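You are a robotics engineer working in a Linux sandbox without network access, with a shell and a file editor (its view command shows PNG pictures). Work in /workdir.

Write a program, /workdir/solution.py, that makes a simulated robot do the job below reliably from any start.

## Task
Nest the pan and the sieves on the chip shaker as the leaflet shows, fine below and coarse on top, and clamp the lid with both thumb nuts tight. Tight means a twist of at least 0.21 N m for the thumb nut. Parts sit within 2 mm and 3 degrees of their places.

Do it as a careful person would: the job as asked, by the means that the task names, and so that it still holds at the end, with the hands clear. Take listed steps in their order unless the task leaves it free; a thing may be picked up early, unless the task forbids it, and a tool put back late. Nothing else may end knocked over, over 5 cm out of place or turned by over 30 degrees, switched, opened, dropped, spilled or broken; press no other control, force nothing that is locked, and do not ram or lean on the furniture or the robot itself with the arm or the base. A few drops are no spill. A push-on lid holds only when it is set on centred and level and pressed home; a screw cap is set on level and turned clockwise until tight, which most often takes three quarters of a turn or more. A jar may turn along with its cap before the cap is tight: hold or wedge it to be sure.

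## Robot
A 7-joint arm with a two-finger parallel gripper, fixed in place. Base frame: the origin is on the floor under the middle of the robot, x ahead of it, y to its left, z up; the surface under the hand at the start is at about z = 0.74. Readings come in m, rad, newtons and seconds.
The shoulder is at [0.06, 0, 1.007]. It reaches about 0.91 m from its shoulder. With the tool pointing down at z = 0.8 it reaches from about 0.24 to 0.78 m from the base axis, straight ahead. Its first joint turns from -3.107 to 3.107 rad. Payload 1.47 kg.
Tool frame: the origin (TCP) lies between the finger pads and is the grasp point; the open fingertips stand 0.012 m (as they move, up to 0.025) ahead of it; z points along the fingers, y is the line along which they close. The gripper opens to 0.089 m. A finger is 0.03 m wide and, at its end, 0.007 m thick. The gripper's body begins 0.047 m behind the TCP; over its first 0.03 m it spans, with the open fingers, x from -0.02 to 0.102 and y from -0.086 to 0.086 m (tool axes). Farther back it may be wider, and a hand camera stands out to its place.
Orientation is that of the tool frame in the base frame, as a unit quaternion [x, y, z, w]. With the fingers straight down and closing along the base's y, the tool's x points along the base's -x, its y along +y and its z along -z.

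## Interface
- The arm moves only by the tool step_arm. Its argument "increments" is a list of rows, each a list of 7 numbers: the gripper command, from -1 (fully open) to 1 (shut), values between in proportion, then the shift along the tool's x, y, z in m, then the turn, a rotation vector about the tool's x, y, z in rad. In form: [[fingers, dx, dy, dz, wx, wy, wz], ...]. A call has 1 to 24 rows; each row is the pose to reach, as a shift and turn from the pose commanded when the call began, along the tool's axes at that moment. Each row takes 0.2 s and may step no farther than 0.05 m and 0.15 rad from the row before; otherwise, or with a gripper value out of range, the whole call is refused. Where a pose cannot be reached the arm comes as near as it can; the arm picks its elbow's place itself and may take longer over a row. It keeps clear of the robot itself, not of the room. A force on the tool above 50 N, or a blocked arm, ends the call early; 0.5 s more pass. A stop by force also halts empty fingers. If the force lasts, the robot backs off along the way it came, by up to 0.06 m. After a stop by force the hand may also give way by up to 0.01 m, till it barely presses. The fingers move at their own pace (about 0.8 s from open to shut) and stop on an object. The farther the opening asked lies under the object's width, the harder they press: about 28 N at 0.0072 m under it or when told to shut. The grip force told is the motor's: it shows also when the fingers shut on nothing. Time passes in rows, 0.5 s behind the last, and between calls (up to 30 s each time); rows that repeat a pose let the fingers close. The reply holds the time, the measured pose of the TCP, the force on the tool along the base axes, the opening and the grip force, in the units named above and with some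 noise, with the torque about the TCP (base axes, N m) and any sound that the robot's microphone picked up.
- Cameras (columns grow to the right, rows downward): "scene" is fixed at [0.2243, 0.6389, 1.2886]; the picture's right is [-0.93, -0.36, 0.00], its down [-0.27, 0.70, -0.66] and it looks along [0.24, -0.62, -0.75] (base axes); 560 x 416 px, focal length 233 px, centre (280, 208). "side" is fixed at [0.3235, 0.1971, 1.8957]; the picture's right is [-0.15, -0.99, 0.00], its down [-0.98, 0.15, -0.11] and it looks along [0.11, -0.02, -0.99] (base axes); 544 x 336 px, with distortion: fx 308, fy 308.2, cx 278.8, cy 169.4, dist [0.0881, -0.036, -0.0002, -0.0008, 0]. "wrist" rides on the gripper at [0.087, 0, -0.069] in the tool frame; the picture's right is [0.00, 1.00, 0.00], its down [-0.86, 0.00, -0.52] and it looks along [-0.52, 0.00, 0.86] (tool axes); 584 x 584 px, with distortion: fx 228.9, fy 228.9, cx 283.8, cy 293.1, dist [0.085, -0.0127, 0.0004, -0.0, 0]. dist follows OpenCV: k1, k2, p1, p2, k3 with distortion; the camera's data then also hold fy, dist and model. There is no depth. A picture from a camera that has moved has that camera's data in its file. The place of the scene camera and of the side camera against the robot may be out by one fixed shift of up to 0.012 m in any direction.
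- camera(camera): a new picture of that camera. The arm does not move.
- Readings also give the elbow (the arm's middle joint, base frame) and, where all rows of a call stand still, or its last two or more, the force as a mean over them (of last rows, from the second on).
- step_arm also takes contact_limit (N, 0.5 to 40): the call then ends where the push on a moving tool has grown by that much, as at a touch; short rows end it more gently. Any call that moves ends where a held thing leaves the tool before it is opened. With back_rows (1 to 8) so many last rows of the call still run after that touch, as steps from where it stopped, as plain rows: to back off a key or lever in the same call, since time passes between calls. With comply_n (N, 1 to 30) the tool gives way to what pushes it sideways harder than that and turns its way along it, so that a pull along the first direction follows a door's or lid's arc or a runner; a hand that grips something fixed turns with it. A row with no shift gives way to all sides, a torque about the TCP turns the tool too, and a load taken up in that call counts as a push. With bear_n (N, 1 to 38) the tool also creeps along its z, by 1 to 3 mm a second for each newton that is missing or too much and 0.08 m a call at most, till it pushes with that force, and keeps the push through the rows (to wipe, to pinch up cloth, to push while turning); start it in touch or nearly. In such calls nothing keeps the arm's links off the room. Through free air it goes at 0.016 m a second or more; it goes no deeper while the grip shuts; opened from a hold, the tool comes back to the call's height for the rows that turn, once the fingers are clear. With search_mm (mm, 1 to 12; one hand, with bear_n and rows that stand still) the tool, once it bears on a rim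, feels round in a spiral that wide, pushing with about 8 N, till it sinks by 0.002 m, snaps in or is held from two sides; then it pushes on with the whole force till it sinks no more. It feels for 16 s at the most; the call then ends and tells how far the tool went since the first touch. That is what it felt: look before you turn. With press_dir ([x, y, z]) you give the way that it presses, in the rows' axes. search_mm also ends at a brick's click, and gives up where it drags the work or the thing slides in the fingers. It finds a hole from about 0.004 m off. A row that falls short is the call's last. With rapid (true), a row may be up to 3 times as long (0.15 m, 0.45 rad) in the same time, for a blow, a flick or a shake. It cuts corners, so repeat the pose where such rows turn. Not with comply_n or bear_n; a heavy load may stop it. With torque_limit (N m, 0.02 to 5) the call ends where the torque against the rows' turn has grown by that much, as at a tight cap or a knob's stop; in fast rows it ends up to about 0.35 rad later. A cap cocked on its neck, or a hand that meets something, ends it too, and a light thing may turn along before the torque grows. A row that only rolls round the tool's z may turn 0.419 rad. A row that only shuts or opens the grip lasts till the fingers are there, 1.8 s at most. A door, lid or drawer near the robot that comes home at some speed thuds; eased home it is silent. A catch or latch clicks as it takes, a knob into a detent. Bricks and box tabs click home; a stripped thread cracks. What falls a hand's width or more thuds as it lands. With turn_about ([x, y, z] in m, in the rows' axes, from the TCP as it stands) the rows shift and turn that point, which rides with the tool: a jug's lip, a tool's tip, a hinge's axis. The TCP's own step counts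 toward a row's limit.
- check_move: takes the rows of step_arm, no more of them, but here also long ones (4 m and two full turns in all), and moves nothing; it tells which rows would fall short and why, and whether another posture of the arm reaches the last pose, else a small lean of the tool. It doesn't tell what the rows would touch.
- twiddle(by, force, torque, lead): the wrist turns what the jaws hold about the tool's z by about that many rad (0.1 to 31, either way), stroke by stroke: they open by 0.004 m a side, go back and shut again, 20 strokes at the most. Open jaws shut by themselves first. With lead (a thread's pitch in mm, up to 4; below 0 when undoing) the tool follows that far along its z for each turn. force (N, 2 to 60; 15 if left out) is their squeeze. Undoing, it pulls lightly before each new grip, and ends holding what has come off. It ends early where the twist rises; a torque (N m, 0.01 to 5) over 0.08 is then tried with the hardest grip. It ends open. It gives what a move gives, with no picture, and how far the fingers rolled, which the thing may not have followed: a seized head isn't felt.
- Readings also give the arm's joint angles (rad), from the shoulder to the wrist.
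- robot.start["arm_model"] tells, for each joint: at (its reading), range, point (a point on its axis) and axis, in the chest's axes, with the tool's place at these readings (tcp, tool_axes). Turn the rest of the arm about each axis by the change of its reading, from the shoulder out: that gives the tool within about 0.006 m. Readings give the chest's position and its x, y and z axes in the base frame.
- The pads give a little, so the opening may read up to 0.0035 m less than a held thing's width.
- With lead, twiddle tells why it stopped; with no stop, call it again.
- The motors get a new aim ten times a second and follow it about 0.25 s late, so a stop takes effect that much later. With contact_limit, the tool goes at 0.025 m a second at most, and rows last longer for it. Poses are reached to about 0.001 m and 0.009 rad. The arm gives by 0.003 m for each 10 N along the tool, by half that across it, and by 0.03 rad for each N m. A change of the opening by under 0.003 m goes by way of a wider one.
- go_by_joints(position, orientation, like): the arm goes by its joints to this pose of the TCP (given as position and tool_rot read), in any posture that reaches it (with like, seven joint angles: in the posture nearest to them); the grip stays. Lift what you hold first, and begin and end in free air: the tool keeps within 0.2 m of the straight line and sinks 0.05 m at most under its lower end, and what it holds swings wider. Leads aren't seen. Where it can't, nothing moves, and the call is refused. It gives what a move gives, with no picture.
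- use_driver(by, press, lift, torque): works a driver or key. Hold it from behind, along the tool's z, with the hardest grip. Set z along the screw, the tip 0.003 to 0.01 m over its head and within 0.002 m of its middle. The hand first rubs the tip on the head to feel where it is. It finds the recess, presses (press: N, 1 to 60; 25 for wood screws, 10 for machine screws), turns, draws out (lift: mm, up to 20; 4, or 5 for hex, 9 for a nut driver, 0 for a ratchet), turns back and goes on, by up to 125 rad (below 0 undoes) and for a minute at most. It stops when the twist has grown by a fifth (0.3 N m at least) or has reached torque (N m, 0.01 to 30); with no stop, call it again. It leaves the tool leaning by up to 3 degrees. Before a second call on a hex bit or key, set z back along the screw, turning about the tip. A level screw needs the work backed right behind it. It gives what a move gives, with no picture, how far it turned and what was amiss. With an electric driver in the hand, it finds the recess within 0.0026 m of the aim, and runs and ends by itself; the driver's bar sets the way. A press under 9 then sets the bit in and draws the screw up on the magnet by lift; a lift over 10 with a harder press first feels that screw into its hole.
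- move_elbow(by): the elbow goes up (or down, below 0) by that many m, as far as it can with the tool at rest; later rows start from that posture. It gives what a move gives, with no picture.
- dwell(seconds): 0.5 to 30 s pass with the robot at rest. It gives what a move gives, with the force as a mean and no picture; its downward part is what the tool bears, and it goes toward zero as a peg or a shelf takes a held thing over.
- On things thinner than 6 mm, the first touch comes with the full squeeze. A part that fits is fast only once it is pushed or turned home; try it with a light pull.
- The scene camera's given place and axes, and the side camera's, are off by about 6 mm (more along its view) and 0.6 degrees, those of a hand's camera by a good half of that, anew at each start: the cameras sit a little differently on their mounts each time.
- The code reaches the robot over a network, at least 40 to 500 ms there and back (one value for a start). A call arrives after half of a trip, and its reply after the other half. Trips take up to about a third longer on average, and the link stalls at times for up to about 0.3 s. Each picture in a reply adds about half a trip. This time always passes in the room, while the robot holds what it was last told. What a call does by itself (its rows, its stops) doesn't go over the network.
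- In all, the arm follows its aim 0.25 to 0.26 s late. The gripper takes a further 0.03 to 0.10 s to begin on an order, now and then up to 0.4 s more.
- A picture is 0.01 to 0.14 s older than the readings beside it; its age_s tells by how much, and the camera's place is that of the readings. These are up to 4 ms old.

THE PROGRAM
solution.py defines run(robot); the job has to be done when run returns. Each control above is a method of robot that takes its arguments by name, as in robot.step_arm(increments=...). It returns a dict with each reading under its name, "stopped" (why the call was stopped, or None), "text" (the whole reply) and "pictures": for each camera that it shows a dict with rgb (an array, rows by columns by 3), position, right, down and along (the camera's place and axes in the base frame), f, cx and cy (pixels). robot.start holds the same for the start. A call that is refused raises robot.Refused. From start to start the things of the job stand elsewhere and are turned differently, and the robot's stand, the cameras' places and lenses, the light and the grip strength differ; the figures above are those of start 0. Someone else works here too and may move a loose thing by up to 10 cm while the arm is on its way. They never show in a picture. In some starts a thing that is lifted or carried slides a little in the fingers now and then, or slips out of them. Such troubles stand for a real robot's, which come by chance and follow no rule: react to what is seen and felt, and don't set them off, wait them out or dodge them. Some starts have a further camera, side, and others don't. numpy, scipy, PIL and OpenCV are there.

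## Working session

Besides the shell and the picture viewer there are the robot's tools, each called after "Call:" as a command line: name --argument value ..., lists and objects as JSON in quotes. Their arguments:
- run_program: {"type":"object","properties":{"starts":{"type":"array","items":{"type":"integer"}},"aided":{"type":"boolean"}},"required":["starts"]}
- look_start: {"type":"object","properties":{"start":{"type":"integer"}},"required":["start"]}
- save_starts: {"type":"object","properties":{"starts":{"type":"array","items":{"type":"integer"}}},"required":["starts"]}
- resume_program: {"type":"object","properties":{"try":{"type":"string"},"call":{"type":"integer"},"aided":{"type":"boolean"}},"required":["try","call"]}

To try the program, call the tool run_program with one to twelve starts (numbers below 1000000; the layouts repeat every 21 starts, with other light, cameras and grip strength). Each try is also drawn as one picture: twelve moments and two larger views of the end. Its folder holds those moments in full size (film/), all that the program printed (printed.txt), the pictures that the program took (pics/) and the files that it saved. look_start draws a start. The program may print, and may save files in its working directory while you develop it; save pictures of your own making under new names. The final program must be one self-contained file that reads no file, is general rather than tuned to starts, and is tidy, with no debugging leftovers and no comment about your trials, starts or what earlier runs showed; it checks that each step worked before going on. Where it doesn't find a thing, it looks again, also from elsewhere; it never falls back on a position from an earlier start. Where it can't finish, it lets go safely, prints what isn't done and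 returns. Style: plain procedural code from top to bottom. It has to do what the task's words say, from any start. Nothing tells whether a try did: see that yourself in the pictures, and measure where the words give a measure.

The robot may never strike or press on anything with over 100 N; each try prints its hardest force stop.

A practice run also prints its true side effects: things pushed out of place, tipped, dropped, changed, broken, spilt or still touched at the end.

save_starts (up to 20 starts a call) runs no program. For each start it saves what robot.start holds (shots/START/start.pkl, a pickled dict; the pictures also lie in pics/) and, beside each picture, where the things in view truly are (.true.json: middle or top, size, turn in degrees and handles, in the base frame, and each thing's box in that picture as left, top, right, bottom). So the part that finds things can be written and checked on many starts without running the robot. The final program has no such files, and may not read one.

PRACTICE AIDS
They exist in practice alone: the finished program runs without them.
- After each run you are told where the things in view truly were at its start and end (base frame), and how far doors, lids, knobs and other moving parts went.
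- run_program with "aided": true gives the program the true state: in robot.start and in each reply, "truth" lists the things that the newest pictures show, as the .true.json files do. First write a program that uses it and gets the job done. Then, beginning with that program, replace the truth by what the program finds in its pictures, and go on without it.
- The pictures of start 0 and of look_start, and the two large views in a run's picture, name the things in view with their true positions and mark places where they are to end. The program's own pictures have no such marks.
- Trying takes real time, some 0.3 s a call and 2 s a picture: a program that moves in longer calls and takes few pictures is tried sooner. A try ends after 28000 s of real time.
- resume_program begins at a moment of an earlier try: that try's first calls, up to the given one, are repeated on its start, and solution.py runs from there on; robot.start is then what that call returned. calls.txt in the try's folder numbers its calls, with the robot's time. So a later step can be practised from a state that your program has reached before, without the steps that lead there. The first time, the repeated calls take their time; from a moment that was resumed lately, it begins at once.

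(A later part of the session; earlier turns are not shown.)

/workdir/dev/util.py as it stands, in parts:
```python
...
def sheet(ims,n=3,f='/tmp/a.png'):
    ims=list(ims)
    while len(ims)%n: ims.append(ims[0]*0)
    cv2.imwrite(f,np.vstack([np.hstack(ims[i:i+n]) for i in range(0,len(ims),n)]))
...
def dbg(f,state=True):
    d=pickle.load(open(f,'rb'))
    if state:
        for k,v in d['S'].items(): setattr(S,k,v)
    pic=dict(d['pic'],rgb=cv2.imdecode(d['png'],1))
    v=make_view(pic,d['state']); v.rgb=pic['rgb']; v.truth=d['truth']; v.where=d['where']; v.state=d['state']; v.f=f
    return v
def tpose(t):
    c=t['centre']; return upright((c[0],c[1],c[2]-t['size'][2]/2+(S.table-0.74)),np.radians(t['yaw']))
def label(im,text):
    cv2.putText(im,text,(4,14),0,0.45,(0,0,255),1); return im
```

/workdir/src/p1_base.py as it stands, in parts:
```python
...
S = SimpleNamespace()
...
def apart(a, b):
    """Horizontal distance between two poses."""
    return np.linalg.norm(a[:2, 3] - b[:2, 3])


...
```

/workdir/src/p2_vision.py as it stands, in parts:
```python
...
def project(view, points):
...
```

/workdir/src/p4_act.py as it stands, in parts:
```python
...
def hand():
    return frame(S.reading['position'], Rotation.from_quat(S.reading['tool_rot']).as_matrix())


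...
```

```bash
cd /workdir; cat src/p4_act.py; cat src/p5_setup.py
```

```text
# ---------------------------------------------------------------- moving

def hand():
    return frame(S.reading['position'], Rotation.from_quat(S.reading['tool_rot']).as_matrix())


def command(name, **arguments):
    """Run a control and keep its readings; notices when the part has left the fingers."""
    S.reading = getattr(S.robot, name)(**arguments)
    if S.held and S.reading['finger_gap'] < 0.6 * grip_width(S.held):
        S.held = None
        raise Lost
    return S.reading['stopped']


def grip_width(kind):
    return {'nut': 0.029, 'lid': 0.025}.get(kind, 0.004)


def step(rows, **options):
    fingers = float(np.clip(1 - 2 * S.gap / FULL_GAP, -1, 1))
    return command('step_arm', increments=[[fingers, *np.round(row, 6).tolist()] for row in rows], **options)


def set_gap(gap):
    S.gap = gap
    step(np.zeros((2, 6)))


def move(target, pace=0.03, **options):
    """Go straight to the pose, at most pace in a row; tells why it stopped early, if it did."""
    for _ in range(6):
        change = inverse(hand()) @ target
        way = np.concatenate([change[:3, 3], rotvec_of(change)])
        count = int(max(np.linalg.norm(way[:3]) / pace, np.linalg.norm(way[3:]) / 0.12)) + 1
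        rows = [way * k / count for k in range(1, min(count, 23) + 1)]
        stopped = step(rows + rows[-1:], **options)
        if stopped or count <= 23:
            break
    return stopped


def settle(target, tolerance=0.0004):
    """Take up what the motors leave of a move."""
    for _ in range(5):
        change = inverse(hand()) @ target
        if np.linalg.norm(change[:3, 3] * (1, 1, 0.6)) < tolerance and np.linalg.norm(rotvec_of(change)) < 0.008:
            break
        move(target)


def rise():
    """Go up to carrying height, leaning the hand as far as the reach calls for."""
    here = hand()
    if here[2, 3] < S.table + CARRY - 0.01:
        tops = np.array([leaned(here, CARRY, lean) for lean in (0, 0.08, 0.16, 0.24, 0.32, 0.4)])
        spare = postures(tops)[1]
        move(raised(here, min(0.03, S.table + CARRY - here[2, 3])))
        move(tops[np.argmax(spare >= 0)])


def travel(target):
    """Go by the joints to a pose at carrying height or above, over the top where something is in the way."""
    rise()
    start, end = np.array(S.reading['joint angles']), postures(target[None])[0][0]
    legs = [(target, end)]
    load = None
    if S.held:
        edges = place(S.load, outline(S.held, Z)[:, :3] * (1, 1, 0)), place(S.load, outline(S.held, Z)[:, :3])
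        load = np.array([np.vstack(edges).min(0), np.vstack(edges).max(0)])
    if S.shaker is not None and room(np.linspace(start, end, 25)[2:-2], S.reading['finger_gap'], obstacles(), load) < 0.012:
        middle = arm((start + end)[None] / 2)[0][0]
        out = middle[:2, 3] - S.shoulder[:2]
        middle[:3, 3] = (*(S.shoulder[:2] + out * min(1, 0.58 / np.linalg.norm(out))), S.table + CARRY + 0.09)
        legs.insert(0, (middle, postures(middle[None])[0][0]))
    for pose, joints in legs:
        try:
            command('go_by_joints', position=pose[:3, 3].tolist(), like=joints.tolist(),
                    orientation=Rotation.from_matrix(pose[:3, :3]).as_quat().tolist())
        except S.robot.Refused:
            move(pose)
    if np.linalg.norm((hand() - target)[:3, 3]) > 0.01:
        raise Failed('the arm did not get where it was sent')


def look():
    return make_view(S.robot.camera(camera='wrist')['pictures']['wrist'], S.reading)


# ---------------------------------------------------------------- keeping track of the things

def note_parts(views):
    """Update the loose parts from these views; gives those that were seen."""
    seen, kept = [], []
    for kind in dict.fromkeys(S.left):
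        wanted = S.left.count(kind)
        found = [pose for _, pose in find(views, kind)][:wanted]
        others = [pose for name, pose in S.loose if name == kind and all(apart(pose, new) > 0.02 for new in found)]
        others.sort(key=lambda pose: len(showing(views, kind, pose)))
        seen += [(kind, pose) for pose in found]
        kept += [(kind, pose) for pose in others[:wanted - len(found)]]
    S.loose = seen + kept
    return seen


def outlook(angle, out=0.5, height=0.38, lean=0.35):
    position = (*(S.shoulder[:2] + out * np.array([np.cos(angle), np.sin(angle)])), S.table + height)
    return upright(position, angle) @ DOWN @ turn(lean * Y)


def survey(needed):
    """Look over the table, from more and more places, till the needed things are all seen."""
    rounds = ([outlook(S.ahead + angle) for angle in (0.7, 0, -0.7)],
              [outlook(S.ahead + angle, 0.34, 0.36, 0.2) for angle in (-1.1, -0.35, 0.35, 1.1)],
              [outlook(S.ahead + angle, 0.68, 0.36, 0.5) for angle in (1.3, 0.8, 0.3, -0.3, -0.8, -1.3)])
    views = []
    for poses in rounds:
        set_gap(FULL_GAP if views else 0.03)
        for pose in sorted(poses, key=lambda pose: apart(pose, poses[0 if bearing(hand()) > S.ahead else -1])):
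            travel(pose)
            views.append(look())
        names = [kind for kind, _ in note_parts(views)]
        if 'shaker' in needed:
            for _, S.shaker in find(views, 'shaker')[:1]:
                names.append('shaker')
        missing = [kind for kind in needed if names.count(kind) < needed.count(kind)]
        if not missing:
            return views
    raise Failed(f'the {missing[0]} is not to be seen')


def shaker_views():
    """Pictures of the shaker from above, with the camera on three sides of it."""
    views = []
    for swing in (1.9, 0, -1.9):
        out = np.linalg.norm(S.shaker[:2, 3] - S.shoulder[:2])
        travel(outlook(bearing(S.shaker), min(out, 0.63), CARRY, 0) @ turn(swing * Z))
        views.append(look())
    return views


def take_stock():
    """Find the shaker and all the parts, and calibrate the wrist camera on them."""
    views = survey(['shaker', *PARTS])
    set_gap(0.02)
    views += shaker_views()
    S.shaker, *poses = calibrate(views, [('shaker', S.shaker)] + S.loose)
    S.loose = [(kind, pose) for (kind, _), pose in zip(S.loose, poses)]
    S.on_table = [pose[:2, 3] for pose in poses]


# ---------------------------------------------------------------- taking a part

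def see_load():
    """Measure how the part sits in the fingers, where it may have slid or swivelled."""
    view, pads = look(), frame(0.012 * Z)
    slides = spread(view.hand @ pads, span(0.008, 0.002), [0], span(0.012, 0.002), [0], span(0.42, 0.07), [0])
    slack = np.array([0.005, 0.0002, 0.005, 0.005, 0.1, 0.02]) if S.held == 'nut' else FREE
    pose, score = best_fit([view], S.held, slides @ inverse(pads) @ S.load, slack)
    if score > SEEN:
        S.load = inverse(view.hand) @ pose
    return view


def locate(kind, goal, near=None):
    """Bring the hand over a loose part of this kind, with the part in sight; gives its pose and the way to take it."""
    for _ in range(6):
        known = [pose for name, pose in S.loose if name == kind]
        pose = min(known, key=lambda pose: apart(pose, goal if near is None else near))
        way = choose_grip(kind, pose, goal)
        travel(way.hover)
        seen = [new for name, new in note_parts([look()]) if name == kind]
        if any(apart(new, pose) < 0.004 for new in seen):
            return pose, choose_grip(kind, pose, goal)
        if not seen:
            survey([kind])
    raise Failed(f'the {kind} does not stay where it is seen')


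def grasp(kind, pose, way):
    """From above, take a last look at the part, close the fingers on it and lift it."""
    set_gap(way.gap)
    travel(way.hover)
    move(raised(way.final, 0.055))
    seen, score = fit_near([look()], kind, pose, 0.006, span(0.06, 0.03) if kind == 'lid' else [0])
    if score < SEEN:
        raise Lost
    final = (seen @ inverse(pose) if kind == 'lid' else frame((seen - pose)[:3, 3])) @ way.final
    settle(raised(final, 0.035), 0.001)
    if move(raised(final, 0.003), 0.005, contact_limit=4):
        raise Lost
    settle(final, 0.0006)
    set_gap(0)
    if abs(S.reading['finger_gap'] / grip_width(kind) - 1) > (1.2 if kind in BOWLS else 0.15):
        raise Lost
    S.held, S.load = kind, inverse(way.grip)
    S.loose = [(name, other) for name, other in S.loose if apart(other, pose) > 0.012]
    move(raised(final, 0.055), 0.015)
    see_load()
    move(way.hover)


def let_go():
    kind, S.held = S.held, None
    set_gap(open_gap(kind))


# ---------------------------------------------------------------- putting a part in its place

def above(goal):
    """How far the held part is above its goal."""
    return (hand() @ S.load - goal)[2, 3]


def insert(goal, depth):
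    """Lower the held part into its seat, which it enters depth above the goal; tells whether it went in."""
    for _ in range(3):
        move(raised(goal, depth + 0.012) @ inverse(S.load))
        see_load()
        settle(raised(goal, depth + 0.003) @ inverse(S.load))
        move(raised(goal, 0.0005) @ inverse(S.load), 0.0015, contact_limit=3)
        if above(goal) > depth / 2:
            step(np.zeros((2, 6)), bear_n=8, search_mm=4, press_dir=(-Z @ hand()[:3, :3]).tolist())
            see_load()
        if above(goal) < depth / 2:
            return True
    move(raised(hand(), depth + 0.012))
    return False


def bring(kind, goal):
    """Carry the held part over its goal; gives the goal, turned as suits the arm."""
    way = way_to_put(kind, goal, inverse(S.load))
    if not way:
        raise Failed(f'the {kind} cannot be brought to its place as it sits in the hand')
    travel(way.hover)
    goal = way.final @ S.load
    see_load()
    return goal


def stack(kind, goal):
    """Seat the held bowl or lid on the shaker's axis and let go of it."""
    goal = bring(kind, goal)
    if not insert(goal, ROD_H - STACK_H - LID_H if kind == 'lid' else SKIRT):
        raise Failed(f'the {kind} does not go into its seat')
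    settle(raised(goal, 0.0005) @ inverse(S.load), 0.0003)
    let_go()
    move(raised(hand(), 0.05), 0.015)
    view = look()
    seen, score = best_fit([view], kind, spread(goal, *[span(0.006, 0.003)] * 2, [0, 0.004, 0.008], [0], [0], [0]), FREE)
    return seen


def set_down(kind, spot):
    spot = bring(kind, spot)
    move(raised(spot, 0.02) @ inverse(S.load))
    move(raised(spot, -0.001) @ inverse(S.load), 0.002, contact_limit=3)
    let_go()
    S.loose.append((kind, spot))
    move(raised(hand(), 0.05), 0.015)


def fetch(kind, goal, near=None):
    for _ in range(6):
        try:
            return grasp(kind, *locate(kind, goal, near))
        except Lost:
            set_gap(open_gap(kind))
            rise()
    raise Failed(f'the {kind} could not be picked up')


# ---------------------------------------------------------------- the nuts

FLAT = np.pi / 6


def swing(axis, angle, pace, **options):
    """Turn the hand about the upright line through axis, anticlockwise from above; gives the angle turned."""
    rolls = pace > 0.14 and tilt_of(hand()) < 0.02
    count = int(abs(angle) / (pace if rolls else min(pace, 0.14))) + 1
    turned, stopped = 0, None
    for rows in np.array_split(np.full(count, angle / count), max(count // 24, int(abs(angle) / 3.15)) + 1):
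        start = hand()
        centre = np.zeros(3) if rolls else place(inverse(start), axis[None])[0]
        spins = np.outer(np.cumsum(rows), -Z if rolls else Z @ start[:3, :3])
        rows = np.hstack([centre - Rotation.from_rotvec(spins).apply(centre), spins])
        stopped = step([*rows, rows[-1]], **options)
        turned += wrap(yaw_of(hand() @ inverse(start)) - np.sign(angle)) + np.sign(angle)
        if stopped:
            break
    return turned, stopped


def screwed(nut, angle):
    """The nut's pose after a clockwise turn by angle."""
    return nudged(nut, (0, 0, -PITCH * angle / (2 * np.pi), 0, 0, -angle))


def start_nut(goal):
    """Set the held nut on its rod and give it a first turn; gives its pose."""
    high, low = turning_range(goal, inverse(S.load))
    goal = upright(goal[:3, 3], high)
    way = approach((goal @ inverse(S.load))[None], np.zeros(1), [open_gap('nut')], 0.03, obstacles(stack=False))
    travel(way.hover)
    if not insert(goal, LEAD_IN):
        raise Failed('the nut does not go onto its rod')
    move(raised(hand(), -0.002), 0.001, contact_limit=3)
    turned, _ = swing(goal[:3, 3], -min(high - low, np.pi), 0.14, torque_limit=0.15)
    let_go()
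    return screwed(goal, -turned)


def see_nut(nut):
    """The nut's pose on its rod, from a picture."""
    guesses = spread(nut, [0], [0], span(0.006, 0.001), [0], [0], [-0.17, 0, 0.17])
    return best_fit([look()], 'nut', guesses, np.array([0, 0, 0.005, 0, 0, 0.1]))


def stroke(nut, turning, angle, pace, torque):
    """Grip the nut on two flats and turn it clockwise; gives its new pose and whether the twist stopped it."""
    grip, high, low = turning
    start = high - (high - yaw_of(nut)) % FLAT
    swing(nut[:3, 3], wrap(start - yaw_of(hand() @ inverse(grip)) - (high - low) / 2) + (high - low) / 2, 0.4)
    settle(upright(nut[:3, 3], start) @ grip, 0.0005)
    set_gap(0)
    turned, stopped = swing(nut[:3, 3], -min(angle, start - low, np.pi, 23 * pace), pace, torque_limit=torque)
    set_gap(0.044)
    return screwed(upright(nut[:3, 3], start), -turned), stopped


def run_down(nut, spare):
    """Turn the nut down till it is spare above the lid's bar."""
    turning = turning_grip(nut)
    settle(upright(nut[:3, 3], yaw_of(hand() @ DOWN)) @ turning[0], 0.001)
    for count in range(40):
        if count % 4 == 0:
            nut, score = see_nut(nut)
        left = (nut[2, 3] - S.table - STACK_H - BAR_H - spare) / PITCH * 2 * np.pi
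        if left < 0.5:
            return nut
        nut, stopped = stroke(nut, turning, left, 0.28, 0.15)
        if stopped:
            return nut
    raise Failed('the nut does not go down its rod')


def tighten(nut):
    turning = turning_grip(nut)
    grip, high, low = turning
    final = upright(nut[:3, 3], high) @ grip
    if apart(hand(), nut) > 0.03:
        way = approach(final[None], np.zeros(1), [open_gap('nut')], 0.03, obstacles(stack=False))
        travel(way.hover)
        move(raised(final, 0.025))
        settle(raised(final, 0.02), 0.001)
        move(final, 0.004, contact_limit=4)
    for _ in range(20):
        nut, stopped = stroke(nut, turning, np.pi, 0.05, 0.28)
        if stopped:
            see_nut(nut)
            return nut
    raise Failed('the nut does not get tight')


# ---------------------------------------------------------------- the job

def set_up(robot):
    """Take the arm's and the cameras' data from the start."""
    start = robot.start
    model, picture, scene = start['arm_model'], start['pictures']['wrist'], start['pictures']['scene']
    chest = frame(start['chest position'])
    S.robot, S.reading, S.gap = robot, start, start['finger_gap']
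    S.at, S.limits, S.axes = (np.array(model[key], float) for key in ('at', 'range', 'axis'))
    S.axes /= np.linalg.norm(S.axes, axis=1, keepdims=True)
    S.points = place(chest, np.array(model['point']))
    S.tool_at = chest @ frame(model['tcp'], Rotation.from_matrix(np.transpose(model['tool_axes'])).as_matrix())
    S.shoulder = S.points[1]
    S.arm_length = np.linalg.norm(np.diff(S.points[[1, 3, 5]], axis=0), axis=1).sum()
    S.mount = inverse(hand()) @ frame(picture['position'], camera_axes(picture))
    S.told_axes = S.mount[:3, :3].copy()
    S.ahead = bearing(frame(scene['position'] + scene['along'] * (TABLE_Z - scene['position'][2]) / scene['along'][2]))
    S.white = np.array([200, 195, 195], np.float32)
    S.table, S.shaker, S.stack, S.lid_on = TABLE_Z, None, 0, False
    S.loose, S.left = [], list(PARTS)
    S.held, S.load = None, None


def bring_closer():
    """Move the parts that the finished stack would bar the way to."""
    barred = []
    S.stack, S.lid_on = STACK_H, True
    for kind, pose in S.loose:
        try:
            if kind == 'nut':
                choose_grip(kind, pose, goal_of(5))
        except Failed:
            barred.append((kind, pose))
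    S.stack, S.lid_on = 0, False
    for kind, pose in barred:
        spot = free_spot(pose)
        fetch(kind, spot, pose)
        set_down(kind, spot)


def do_job():
    move(raised(hand(), max(0, S.table + 0.36 - hand()[2, 3])))
    take_stock()
    bring_closer()
    nuts = []
    for index, kind in enumerate(PARTS):
        goal = goal_of(index)
        for _ in range(4):
            try:
                fetch(kind, goal)
                if kind == 'nut':
                    nuts.append(run_down(start_nut(goal), 0.0008))
                else:
                    stack(kind, goal)
                break
            except Lost:
                set_gap(open_gap(kind))
                survey([kind])
        else:
            raise Failed(f'the {kind} keeps slipping out of the fingers')
        S.left.remove(kind)
        if kind in BOWLS:
            S.stack = goal[2, 3] - S.table + BOWL_H
        S.lid_on |= kind == 'lid'
    for i in (1, 0, 1):
        nuts[i] = tighten(nuts[i])


def run(robot):
    set_up(robot)
    try:
        do_job()
    except Failed as reason:
        print('Not done:', reason)
    rise()
```

```bash
cd /workdir; cat dev/debug.py; cat dev/util.py; ls runs | tail -30
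```

```text
# ======== practice-only tracing (not part of the final program)
import pickle as _pickle, time as _time, traceback as _tb, sys as _sys
np.set_printoptions(precision=4, suppress=True, linewidth=200)
_D = SimpleNamespace(n=0, depth=0, calls=0, truth=None, out=open('trace.txt', 'w', buffering=1))
def _log(*a):
    print(f"{S.reading['t']:6.1f} #{_D.calls:<4d}" + ' ' * _D.depth, *a, file=_D.out)
def _fmt(v):
    if isinstance(v, np.ndarray) and v.shape == (4, 4):
        return f"<{v[0,3]:.4f} {v[1,3]:.4f} {v[2,3]:.4f} y{np.degrees(yaw_of(v if v[2,2]>0 else v@DOWN)):.1f} t{np.degrees(tilt_of(v)):.1f}{'' if v[2,2]>0 else ' v'}>"
    if isinstance(v, SimpleNamespace):
        return f"way({_fmt(v.final)} c{v.clear:.3f})" if hasattr(v, 'final') else f'view{getattr(v,"n","")}'
    if isinstance(v, (list, tuple)): return '[' + ', '.join(map(_fmt, v)) + ']'
    if isinstance(v, np.ndarray): return str(v) if v.size < 8 else f'arr{v.shape}'
    if isinstance(v, (float, np.floating)): return f'{v:.4f}'
    return str(v)[:60]
def _trace(name, args=True, enter=True):
    if name not in globals(): return
    f = globals()[name]
    def g(*a, **k):
        if enter: _log('>', name, _fmt(a) if args else '')
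        _D.depth += 1
        try: r = f(*a, **k)
        except BaseException as e:
            _D.depth -= 1; _log('!', name, repr(e)); raise
        _D.depth -= 1
        if r is not None or not enter: _log('<', name, '' if enter or not args else _fmt(a), '=', _fmt(r))
        return r
    globals()[name] = g
_command = command
def command(name, **k):
    try: return _command(name, **k)
    finally:
        _D.calls += 1
        r = S.reading
        extra = [l for l in r['text'].split('\n') if l.split(':')[0] not in ('t','position','tool_rot','ft_force','ft_torque','finger_gap','gripper_force','joint angles','elbow','chest position','chest axes',"joints allow a turn about the tool's z of",'stopped','truth') and not l.startswith('stopped')]
        _log(name[:4], len(k.get('increments', [])), {a: b for a, b in k.items() if a in ('contact_limit','torque_limit','search_mm','bear_n')} or '', _fmt(hand()), 'F', r['ft_force'], 'M', r['ft_torque'], 'g', r['finger_gap'], 'j3', r['joint angles'][2], (r['stopped'] or '')[:70], ' | '.join(extra)[:250])
def look():
    r = S.robot.camera(camera='wrist'); _D.calls += 1
    pic = r['pictures']['wrist']
    state = {k: v for k, v in S.reading.items() if k not in ('pictures', 'truth')}
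    jpg = cv2.imencode('.png', pic['rgb'])[1]
    _pickle.dump(dict(pic={k: v for k, v in pic.items() if k != 'rgb'}, png=jpg, state=state, truth=r.get('truth'),
                      S={k: v for k, v in vars(S).items() if k not in ('robot', 'reading')}, where=[f.name for f in _tb.extract_stack() if f.name not in ('g',)][-6:]), open(f'v{_D.n:03d}.pkl', 'wb'))
    view = make_view(pic, S.reading); view.n = _D.n; _D.n += 1
    tr = ''
    if r.get('truth'):
        old = _D.truth or {}
        for t in r['truth']:
            key = (t['name'], tuple(t['centre']), t['tilt'])
            if key not in old: tr += f" {t['name']}{t['centre']}y{t['yaw']}t{t['tilt']}"
            old[key] = 1
        _D.truth = old
    _log('look', view.n, tr)
    return view
for _n in ('survey','take_stock','locate','grasp','insert','bring','stack','set_down','fetch','start_nut','run_down','tighten','stroke','bring_closer','check_shaker','right_up','seat','fit_part'): _trace(_n)
for _n in ('best_fit','note_parts','choose_grip','calibrate','see_nut','turning_grip','seated','grown_twist'): _trace(_n, args=_n in ('choose_grip',), enter=False)
_find = find
def find(*a, **k):
    global best_fit
    keep, best_fit = best_fit, _best_fit_plain
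    try: return _find(*a, **k)
    finally: best_fit = keep
_calibrate = calibrate
def calibrate(*a):
    global best_fit
    keep, best_fit = best_fit, _best_fit_plain
    try: return _calibrate(*a)
    finally:
        best_fit = keep; _log('mount', S.mount[:3, 3], 'table', S.table)
_see_load = see_load
def see_load(*a):
    r = _see_load(*a); _log('load', S.load[:3, 3], rotvec_of(S.load @ DOWN), 'axis', S.load[:3,2]); return r
_run = run
def run(robot):
    try: _run(robot)
    except Exception:
        print(_tb.format_exc()[-900:])
    print('end t', S.reading['t'], 'views', _D.n, 'cpu', round(_time.process_time()))
import pickle, json, glob, time, sys
src=''.join(open(f'/workdir/src/{f}').read() for f in sorted(__import__('os').listdir('/workdir/src')) if f.endswith('.py'))
exec(compile(src,'src','exec'))
np.set_printoptions(precision=4,suppress=True,linewidth=170)
def tool(r): return frame(r['position'],Rotation.from_quat(r['tool_rot']).as_matrix())
def setup(start):
    st=pickle.load(open(f'/workdir/shots/{start}/start.pkl','rb'))
    set_up(SimpleNamespace(start=st))
    return st
def truth(start):
    T={}
    for f in glob.glob(f'/workdir/shots/{start}/pics/*.true.json'):
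        for t in json.load(open(f))['things']: T[(t['name'],tuple(t['centre']))]=t
    return list(T.values())
def loadview(f):
    r=pickle.load(open(f,'rb')); pic=r['pictures']['wrist']
    if 'state' in r: st=r['state']
    else:
        R=camera_axes(pic)@S.told_axes.T
        st=dict(position=pic['position']-np.array([-1.82,-1.06,0.05])*1e-3-R@[0.0867,0,-0.0692],finger_gap=0.089)
    v=make_view(pic,st); v.rgb=pic['rgb']; return v
def overlay(v,items,size=584,crop=True,pad=20):
    px=[]
    for kind,pose in items:
        p,n,seen=trace(v,edges_in(v,kind,pose),pose); px.append(p[seen] if seen.any() else p)
    px=np.vstack(px) if px else np.zeros((0,2))
    if crop:
        c=(px.min(0)+px.max(0))/2; h=(px.max(0)-px.min(0)).max()/2+pad; lo=c-h; s=size/(2*h)
    else: lo=np.zeros(2); s=size/584
    M=np.array([[s,0,-lo[0]*s],[0,s,-lo[1]*s]])
    im=cv2.warpAffine(v.rgb[...,::-1].copy(),M,(size,size),flags=cv2.INTER_CUBIC)
    m=cv2.warpAffine(v.open,M,(size,size),flags=cv2.INTER_NEAREST)
    cv2.drawContours(im,cv2.findContours(m,cv2.RETR_LIST,cv2.CHAIN_APPROX_SIMPLE)[0],-1,(255,0,255),1)
    for q in (px-lo)*s: cv2.circle(im,(int(q[0]*16),int(q[1]*16)),16 if crop else 8,(0,255,255),-1,cv2.LINE_AA,4)
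    return im
def sheet(ims,n=3,f='/tmp/a.png'):
    ims=list(ims)
    while len(ims)%n: ims.append(ims[0]*0)
    cv2.imwrite(f,np.vstack([np.hstack(ims[i:i+n]) for i in range(0,len(ims),n)]))
NAMES={'chip shaker':'shaker','catch pan':'pan','clamp lid':'lid','thumb nut':'nut'}
def dbg(f,state=True):
    d=pickle.load(open(f,'rb'))
    if state:
        for k,v in d['S'].items(): setattr(S,k,v)
    pic=dict(d['pic'],rgb=cv2.imdecode(d['png'],1))
    v=make_view(pic,d['state']); v.rgb=pic['rgb']; v.truth=d['truth']; v.where=d['where']; v.state=d['state']; v.f=f
    return v
def tpose(t):
    c=t['centre']; return upright((c[0],c[1],c[2]-t['size'][2]/2+(S.table-0.74)),np.radians(t['yaw']))
def label(im,text):
    cv2.putText(im,text,(4,14),0,0.45,(0,0,255),1); return im
004_start0
005_start18
006_start18
007_start18
008_start18
009_start18
010_start18
011_start1
011_start17
011_start3
011_start7
011_start8
011_start9
012_start0
012_start1
012_start10
012_start11
012_start2
012_start3
012_start4
012_start5
012_start6
012_start7
012_start8
012_start9
```

View /workdir/start0/pics/000_scene.png

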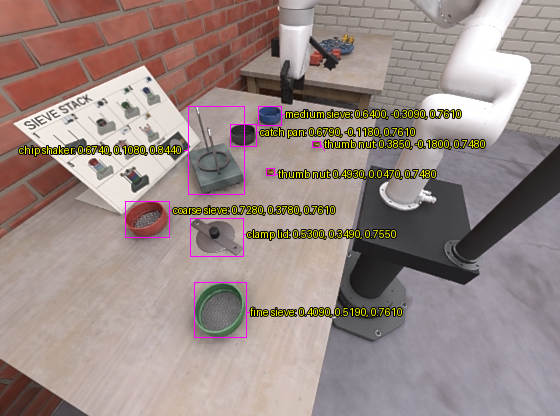

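```bash
cd /workdir; cat t14.py; ls runs/012_start5; cat start0/pics/000_side.true.json 2>/dev/null | head -c 3000; cat shots/0/pics/*side.true.json | head -c 3500
```

```text
exec(open('dev/util.py').read())
from collections import defaultdict
rec=defaultdict(list)
for s in range(12):
    fs=sorted(glob.glob(f'runs/012_start{s}/v*.pkl'))
    last=pickle.load(open(fs[-1],'rb'))['S']
    for f in fs[:30:2]:
        v=dbg(f); 
        if S.held: continue
        S.mount=last['mount']; S.table=last['table']
        white=np.median(v.rgb[:300].reshape(-1,3),0) if f==fs[0] else white
        for t in v.truth:
            kind=NAMES.get(t['name'],t['name'])
            if kind=='leaflet' or t['foot_top_z'][0]>0.741 or t['tilt']>2: continue
            p=tpose(t)
            if not showing([v],kind,p): continue
            q,sc=fit_near([v],kind,p,0.006)
            cs=colour_share(v,kind,q)
            bl=blobs([v],kind,8); d=np.linalg.norm(bl[:,:2]-p[:2,3],axis=1) if len(bl) else np.array([9])
            rec[kind].append((sc,cs,d.min()*1000,d.argmin(),np.linalg.norm((v.hand@S.mount-p)[:3,3]),f))
for k,r in rec.items():
    a=np.array([x[:5] for x in r]); print(k,len(a)); 
    for i,n in enumerate(('score','share','blobdist','rank')): print('   ',n,np.percentile(a[:,i],[0,2,10,50,90,98,100]))
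pickle.dump(dict(rec),open('/tmp/rec.pkl','wb'))
calls.txt
film
film.png
pics
printed.txt
solution.py
trace.txt
v000.pkl
v001.pkl
v002.pkl
v003.pkl
v004.pkl
v005.pkl
v006.pkl
v007.pkl
v008.pkl
v009.pkl
v010.pkl
v011.pkl
v012.pkl
v013.pkl
v014.pkl
v015.pkl
v016.pkl
v017.pkl
v018.pkl
v019.pkl
v020.pkl
v021.pkl
v022.pkl
v023.pkl
v024.pkl
v025.pkl
v026.pkl
v027.pkl
v028.pkl
v029.pkl
v030.pkl
v031.pkl
v032.pkl
v033.pkl
v034.pkl
v035.pkl
v036.pkl
v037.pkl
v038.pkl
v039.pkl
v040.pkl
v041.pkl
v042.pkl
v043.pkl
v044.pkl
v045.pkl
v046.pkl
v047.pkl
v048.pkl
{"time_s": 0.0, "things": [{"name": "chip shaker", "centre": [0.674, 0.108, 0.844], "size": [0.2, 0.14, 0.208], "yaw": 137.0, "tilt": 0, "foot_top_z": [0.74, 0.947], "box": [255, 69, 317, 139]}, {"name": "catch pan", "centre": [0.679, -0.118, 0.761], "size": [0.102, 0.102, 0.042], "yaw": -83.0, "tilt": 0, "foot_top_z": [0.74, 0.782], "box": [331, 81, 361, 111]}, {"name": "fine sieve", "centre": [0.409, 0.519, 0.761], "size": [0.102, 0.102, 0.042], "yaw": 47.0, "tilt": 0, "foot_top_z": [0.74, 0.782], "box": [168, 180, 201, 209]}, {"name": "medium sieve", "centre": [0.64, -0.309, 0.761], "size": [0.102, 0.102, 0.042], "yaw": -22.0, "tilt": 0, "foot_top_z": [0.74, 0.782], "box": [383, 83, 416, 113]}, {"name": "coarse sieve", "centre": [0.728, 0.378, 0.761], "size": [0.102, 0.102, 0.042], "yaw": -45.0, "tilt": 0, "foot_top_z": [0.74, 0.782], "box": [197, 88, 227, 118]}, {"name": "clamp lid", "centre": [0.53, 0.349, 0.755], "size": [0.176, 0.106, 0.03], "yaw": -14.0, "tilt": 0, "foot_top_z": [0.74, 0.77], "box": [214, 132, 243, 179]}, {"name": "thumb nut", "centre": [0.493, 0.047, 0.748], "size": [0.03, 0.03, 0.016], "yaw": -170.0, "tilt": 0, "foot_top_z": [0.74, 0.756], "box": [306, 149, 314, 157]}, {"name": "thumb nut", "centre": [0.385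, -0.18, 0.748], "size": [0.03, 0.03, 0.016], "yaw": -145.0, "tilt": 0, "foot_top_z": [0.74, 0.756]}]}
```

```bash
cd /workdir; grep -n "start_nut" runs/012_start5/trace.txt | head; awk '/fetch \[nut/{f=1} f' runs/012_start5/trace.txt | head -90 | cut -c1-230
```

```text
334: 335.1 #205  > start_nut [<0.5784 -0.1502 0.9411 y14.3 t0.0>]
351: 357.3 #217  < start_nut  = <0.5784 -0.1502 0.9405 y-87.9 t0.0>
386: 382.2 #234  > start_nut [<0.4389 -0.1858 0.9411 y14.3 t0.0>]
403: 404.5 #246  < start_nut  = <0.4389 -0.1858 0.9405 y-97.2 t0.0>
 307.6 #186  > fetch [nut, <0.5784 -0.1502 0.9411 y14.3 t0.0>]
 307.6 #186   > locate [nut, <0.5784 -0.1502 0.9411 y14.3 t0.0>, None]
 307.6 #186     < turning_grip  = [<0.0000 0.0000 0.0267 y0.0 t0.0 v>, 1.6186, -2.1814]
 307.6 #186    < choose_grip [nut, <0.3704 -0.3080 0.7381 y4.3 t0.0>, <0.5784 -0.1502 0.9411 y14.3 t0.0>] = way(<0.3704 -0.3080 0.7648 y-40.7 t0.0 v> c0.017)
 309.5 #187    step 2  <0.5074 -0.1668 1.0275 y-75.8 t0.7 v> F [1.5, 0.0, 0.8] M [-0.01, -0.03, 0.0] g 0.0482 j3 -0.143  
 310.8 #188    step 2  <0.5080 -0.1678 1.0276 y-75.8 t0.8 v> F [-0.7, 0.0, -0.3] M [-0.01, -0.01, -0.02] g 0.0482 j3 -0.145  
 312.9 #189    go_b 0  <0.3704 -0.3084 1.0278 y-40.5 t0.3 v> F [1.5, -0.3, 0.6] M [-0.02, -0.02, 0.02] g 0.0482 j3 -0.068  
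 312.9 #190    look 36 
 312.9 #190    < note_parts  = [[nut, <0.3188 -0.4044 0.7381 y0.1 t0.0>], [nut, <0.3693 -0.3074 0.7381 y6.4 t0.0>]]
 312.9 #190     < turning_grip  = [<0.0000 0.0000 0.0267 y0.0 t0.0 v>, 1.6186, -2.1814]
 312.9 #190    < choose_grip [nut, <0.3704 -0.3080 0.7381 y4.3 t0.0>, <0.5784 -0.1502 0.9411 y14.3 t0.0>] = way(<0.3704 -0.3080 0.7648 y-40.7 t0.0 v> c0.017)
 312.9 #190   < locate  = [<0.3704 -0.3080 0.7381 y4.3 t0.0>, way(<0.3704 -0.3080 0.7648 y-40.7 t0.0 v> c0.017)]
 312.9 #190   > grasp [nut, <0.3704 -0.3080 0.7381 y4.3 t0.0>, way(<0.3704 -0.3080 0.7648 y-40.7 t0.0 v> c0.017)]
 315.0 #191    step 2  <0.3712 -0.3084 1.0282 y-40.6 t0.2 v> F [0.8, 0.0, 0.5] M [0.0, 0.02, -0.02] g 0.0482 j3 -0.068  mean force: [-0.2, 0.15, -0.01]
 316.1 #192    go_b 0  <0.3712 -0.3084 1.0282 y-40.6 t0.2 v> F [-0.1, 0.1, 0.0] M [0.01, -0.02, -0.01] g 0.0482 j3 -0.068  
 318.5 #193    step 8  <0.3698 -0.3066 0.8207 y-41.1 t0.1 v> F [0.4, -1.0, -0.4] M [-0.01, 0.0, 0.01] g 0.0482 j3 -0.089  
 318.5 #194    look 37 
 318.5 #194    < best_fit  = [<0.3701 -0.3077 0.7381 y4.8 t0.0>, 0.7925]
 320.4 #195    step 2  <0.3698 -0.3083 0.7990 y-40.6 t0.0 v> F [0.3, 0.3, 0.3] M [-0.01, -0.01, -0.04] g 0.0482 j3 -0.012  
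 322.7 #196    step 8 {'contact_limit': 4} <0.3706 -0.3088 0.7685 y-40.6 t0.1 v> F [-1.0, -0.2, -0.1] M [0.01, 0.0, -0.03] g 0.0482 j3 -0.016  
 323.9 #197    step 2  <0.3703 -0.3077 0.7636 y-40.6 t0.5 v> F [0.4, 0.7, -0.4] M [0.01, 0.01, 0.01] g 0.0482 j3 -0.021  
 325.1 #198    step 2  <0.3707 -0.3077 0.7652 y-41.1 t0.1 v> F [-0.1, 0.7, -1.3] M [0.0, -0.04, 0.02] g 0.0482 j3 -0.016  
 326.4 #199    step 2  <0.3693 -0.3078 0.7652 y-40.6 t0.1 v> F [-0.2, -0.1, 0.2] M [0.0, -0.01, -0.04] g 0.0482 j3 -0.016  
 327.6 #200    step 2  <0.3693 -0.3078 0.7652 y-40.6 t0.1 v> F [0.3, -0.3, -0.3] M [0.05, 0.01, 0.0] g 0.0482 j3 -0.016  
 328.8 #201    step 2  <0.3708 -0.3080 0.7640 y-41.1 t0.2 v> F [0.5, -0.1, 0.0] M [0.0, -0.01, -0.02] g 0.0482 j3 -0.017  
 330.4 #202    step 2  <0.3708 -0.3079 0.7650 y-41.1 t0.1 v> F [-0.2, 0.8, 2.6] M [-0.02, 0.01, 0.01] g 0.0294 j3 -0.017  mean force: [-0.23, 0.38, 1.61]
 332.1 #203    step 5  <0.3704 -0.3076 0.8206 y-40.6 t0.3 v> F [0.2, 0.1, -0.3] M [0.01, 0.02, -0.01] g 0.0294 j3 -0.024  
 332.1 #204    look 38  thumb nut[0.371, -0.308, 0.804]y-34.0t1
 332.1 #204    < best_fit  = [<0.3619 -0.2993 0.7859 y-41.5 t8.0>, 0.8235]
 332.1 #204    load [-0.0116 -0.0006  0.0348] [ 0.0019 -0.1324  0.0144] axis [ 0.132   0.0028 -0.9912]
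 335.1 #205    step 8  <0.3706 -0.3071 1.0272 y-40.6 t0.1 v> F [-0.6, -0.4, -0.8] M [0.01, -0.01, -0.03] g 0.0294 j3 -0.044  
 335.1 #205  > start_nut [<0.5784 -0.1502 0.9411 y14.3 t0.0>]
 338.3 #206   go_b 0  <0.5788 -0.1436 1.0279 y92.7 t7.6 v> F [-0.6, 0.0, -0.9] M [-0.01, -0.02, -0.02] g 0.0293 j3 0.042  
 338.3 #206   > insert [<0.5784 -0.1502 0.9411 y91.9 t0.0>, 0.0040]
 339.7 #207    step 3  <0.5788 -0.1444 0.9942 y92.5 t7.7 v> F [-0.4, 0.4, -0.9] M [0.0, 0.0, 0.01] g 0.0293 j3 0.042  
 339.7 #208    look 39  thumb nut[0.579, -0.142, 0.978]y104.0t8
 339.7 #208    < best_fit  = [<0.5781 -0.1451 0.9641 y90.6 t4.1>, 0.7281]
 339.7 #208    load [-0.0047 -0.0005  0.0297] [-0.0053 -0.064   0.0324] axis [ 0.064  -0.0043 -0.9979]
 341.6 #209    step 2  <0.5782 -0.1473 0.9787 y94.3 t3.6 v> F [-0.2, 0.6, -1.9] M [0.01, -0.01, 0.02] g 0.0293 j3 0.042  
 342.8 #210    step 2  <0.5790 -0.1467 0.9770 y93.8 t3.7 v> F [0.5, 0.1, 0.4] M [-0.04, 0.01, 0.02] g 0.0293 j3 0.042  
 344.0 #211    step 2  <0.5789 -0.1465 0.9782 y93.8 t3.7 v> F [-0.3, 0.7, -0.9] M [0.01, 0.0, 0.01] g 0.0293 j3 0.042  
 345.2 #212    step 2  <0.5791 -0.1487 0.9784 y93.3 t3.9 v> F [-0.2, -0.9, -0.7] M [-0.04, -0.01, 0.01] g 0.0293 j3 0.04  
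 346.4 #213    step 2  <0.5788 -0.1465 0.9779 y93.8 t3.7 v> F [-0.7, -0.1, -1.0] M [-0.01, 0.02, 0.0] g 0.0293 j3 0.042  
 348.5 #214    step 6 {'contact_limit': 3} <0.5791 -0.1466 0.9728 y93.8 t3.7 v> F [-0.6, -0.7, -0.5] M [0.01, 0.03, 0.0] g 0.0293 j3 0.042 stopped in row 6: the force on the tool changed by as much as was aske 
 348.5 #214   < insert  = True
 350.1 #215   step 4 {'contact_limit': 3} <0.5792 -0.1467 0.9728 y93.8 t3.7 v> F [-0.6, 0.0, 0.8] M [-0.02, 0.02, -0.02] g 0.0293 j3 0.042 stopped in row 4: the force on the tool changed by as much as was aske 
 355.6 #216   step 24 {'torque_limit': 0.15} <0.5778 -0.1535 0.9726 y-86.0 t3.6 v> F [0.2, -0.5, -0.1] M [0.0, 0.0, 0.01] g 0.0293 j3 -0.236  
 357.3 #217   step 2  <0.5778 -0.1535 0.9726 y-86.0 t3.6 v> F [0.0, 0.1, 0.7] M [0.0, -0.06, -0.03] g 0.0479 j3 -0.236  mean force: [-0.26, -0.16, -0.12] | heard: thud
 357.3 #217  < start_nut  = <0.5784 -0.1502 0.9405 y-87.9 t0.0>
 357.3 #217  > run_down [<0.5784 -0.1502 0.9405 y-87.9 t0.0>, 0.0008]
 357.3 #217   < turning_grip  = [<0.0000 0.0000 0.0267 y0.0 t0.0 v>, 1.6186, -2.1814]
 358.5 #218   step 2  <0.5787 -0.1494 0.9677 y-86.0 t0.2 v> F [-0.2, 0.2, 0.2] M [-0.02, -0.03, 0.0] g 0.0487 j3 -0.229  
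 358.5 #219    look 40  thumb nut[0.593, -0.184, 0.793]y113.0t180
 358.5 #219    < best_fit  = [<0.5784 -0.1502 0.9339 y-82.5 t0.0>, 0.1669]
 358.5 #219   < see_nut  = [<0.5784 -0.1502 0.9339 y-82.5 t0.0>, 0.1669]
 358.5 #219  < run_down  = <0.5784 -0.1502 0.9339 y-82.5 t0.0>
 358.5 #219  > fetch [nut, <0.4389 -0.1858 0.9411 y14.3 t0.0>]
 358.5 #219   > locate [nut, <0.4389 -0.1858 0.9411 y14.3 t0.0>, None]
 358.5 #219     < turning_grip  = [<0.0000 0.0000 0.0267 y0.0 t0.0 v>, 1.4447, -2.3553]
 358.5 #219    < choose_grip [nut, <0.3188 -0.4044 0.7381 y0.1 t0.0>, <0.4389 -0.1858 0.9411 y14.3 t0.0>] = way(<0.3188 -0.4044 0.7648 y-59.9 t0.0 v> c0.024)
 360.7 #220    step 3  <0.5781 -0.1493 0.9966 y-86.0 t0.2 v> F [-0.5, -0.1, 0.2] M [0.02, -0.04, -0.03] g 0.0487 j3 -0.232  
 362.1 #221    step 3  <0.5792 -0.1514 1.0277 y-86.0 t0.2 v> F [-1.0, -0.1, 0.0] M [-0.01, -0.01, 0.0] g 0.0477 j3 -0.234  
 364.6 #222    go_b 0  <0.3182 -0.4047 1.0286 y-59.8 t0.2 v> F [0.0, 0.2, 0.1] M [0.0, 0.03, -0.02] g 0.0477 j3 -0.12  
 364.6 #223    look 41 
 364.6 #223    < note_parts  = [[nut, <0.3187 -0.4043 0.7381 y-2.2 t0.0>]]
 364.6 #223     < turning_grip  = [<0.0000 0.0000 0.0267 y0.0 t0.0 v>, 1.4447, -2.3553]
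 364.6 #223    < choose_grip [nut, <0.3188 -0.4044 0.7381 y0.1 t0.0>, <0.4389 -0.1858 0.9411 y14.3 t0.0>] = way(<0.3188 -0.4044 0.7648 y-59.9 t0.0 v> c0.024)
 364.6 #223   < locate  = [<0.3188 -0.4044 0.7381 y0.1 t0.0>, way(<0.3188 -0.4044 0.7648 y-59.9 t0.0 v> c0.024)]
 364.6 #223   > grasp [nut, <0.3188 -0.4044 0.7381 y0.1 t0.0>, way(<0.3188 -0.4044 0.7648 y-59.9 t0.0 v> c0.024)]
 366.7 #224    step 2  <0.3187 -0.4044 1.0286 y-59.8 t0.2 v> F [-0.6, -0.1, 0.6] M [0.03, 0.0, 0.0] g 0.0477 j3 -0.12  mean force: [0.13, -0.2, 0.15]
 367.8 #225    go_b 0  <0.3187 -0.4044 1.0286 y-59.8 t0.2 v> F [0.6, -0.7, -0.1] M [-0.01, 0.0, -0.01] g 0.0477 j3 -0.12  
 370.1 #226    step 8  <0.3190 -0.4037 0.8199 y-59.8 t0.0 v> F [-0.3, 0.0, 0.0] M [-0.02, 0.01, -0.05] g 0.0477 j3 -0.038  
 370.1 #227    look 42 
 370.1 #227    < best_fit  = [<0.3194 -0.4039 0.7381 y2.7 t0.0>, 0.8021]
 371.9 #228    step 2  <0.3197 -0.4044 0.8000 y-60.3 t0.2 v> F [0.1, -0.7, 0.2] M [-0.01, 0.0, 0.01] g 0.0477 j3 -0.042  
 374.3 #229    step 8 {'contact_limit': 4} <0.3184 -0.4030 0.7679 y-59.8 t0.3 v> F [0.5, -0.8, -0.4] M [0.01, 0.07, 0.0] g 0.0483 j3 -0.04  
 375.5 #230    step 2  <0.3191 -0.4040 0.7644 y-59.8 t0.2 v> F [-0.5, 0.5, 0.4] M [0.05, 0.03, -0.03] g 0.048 j3 -0.038  
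 377.2 #231    step 2  <0.3191 -0.4044 0.7652 y-59.8 t0.3 v> F [-0.7, -1.2, 2.1] M [-0.03, 0.04, 0.02] g 0.0294 j3 -0.04  mean force: [-0.58, -0.14, 1.22]
 379.0 #232    step 5  <0.3197 -0.4038 0.8178 y-59.7 t0.2 v> F [0.0, 0.3, -0.7] M [-0.03, 0.01, 0.0] g 0.0294 j3 -0.051  
 379.0 #233    look 43  thumb nut[0.32, -0.405, 0.801]y-168.0t0
 379.0 #233    < best_fit  = [<0.3150 -0.3952 0.7833 y-60.0 t7.6>, 0.8347]
 379.0 #233    load [-0.0096 -0.0001  0.0346] [ 0.0022 -0.1286  0.0028] axis [ 0.1283  0.0023 -0.9917]
 382.2 #234    step 9  <0.3172 -0.4048 1.0280 y-60.3 t0.1 v> F [0.5, -0.7, -0.5] M [0.01, -0.01, 0.01] g 0.0294 j3 -0.084  
 382.2 #234  > start_nut [<0.4389 -0.1858 0.9411 y14.3 t0.0>]
 385.5 #235   go_b 0  <0.4402 -0.1805 1.0282 y82.7 t7.4 v> F [0.2, -0.2, -0.9] M [0.02, 0.01, -0.01] g 0.0294 j3 0.021  
 385.5 #235   > insert [<0.4389 -0.1858 0.9411 y82.6 t0.0>, 0.0040]
 387.1 #236    step 3  <0.4391 -0.1817 0.9918 y83.0 t7.3 v> F [0.4, 0.4, -0.6] M [-0.01, 0.0, -0.01] g 0.0294 j3 0.016  
 387.1 #237    look 44  thumb nut[0.439, -0.178, 0.975]y-25.0t7
 387.1 #237    < best_fit  = [<0.4378 -0.1877 0.9552 y82.2 t1.0>, 0.8457]
 387.1 #237    load [-0.0108 -0.0005  0.0355] [-0.0041 -0.1465  0.0131] axis [ 0.146  -0.0031 -0.9893]
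```

```bash
cd /workdir; cat > /tmp/s.py <<'E'
exec(open('dev/util.py').read())
ims=[]
for n in (36,37,38,39,40,41):
    v=dbg(f'runs/012_start5/v{n:03d}.pkl')
    print(n,v.where,S.held)
    if S.held: p=v.hand@S.load
    else:
        c=[tpose(t) for t in v.truth if t['name']=='thumb nut']; p=min(c,key=lambda q:apart(q,v.hand))
    px=project(v,p[None,:3,3])[0]
    x,y=px.astype(int)
    im=cv2.resize(v.rgb[y-55:y+45,x-50:x+50,::-1],(500,500),interpolation=cv2.INTER_CUBIC)
    ims.append(label(im,str(n)))
sheet(ims)
E
python3 /tmp/s.py
```

```text
36 ['run', 'run', 'do_job', 'fetch', 'locate', 'look'] None
37 ['run', 'run', 'do_job', 'fetch', 'grasp', 'look'] None
38 ['do_job', 'fetch', 'grasp', 'see_load', 'see_load', 'look'] nut
39 ['do_job', 'start_nut', 'insert', 'see_load', 'see_load', 'look'] nut
40 ['run', 'run', 'do_job', 'run_down', 'see_nut', 'look'] None
41 ['run', 'run', 'do_job', 'fetch', 'locate', 'look'] None
```

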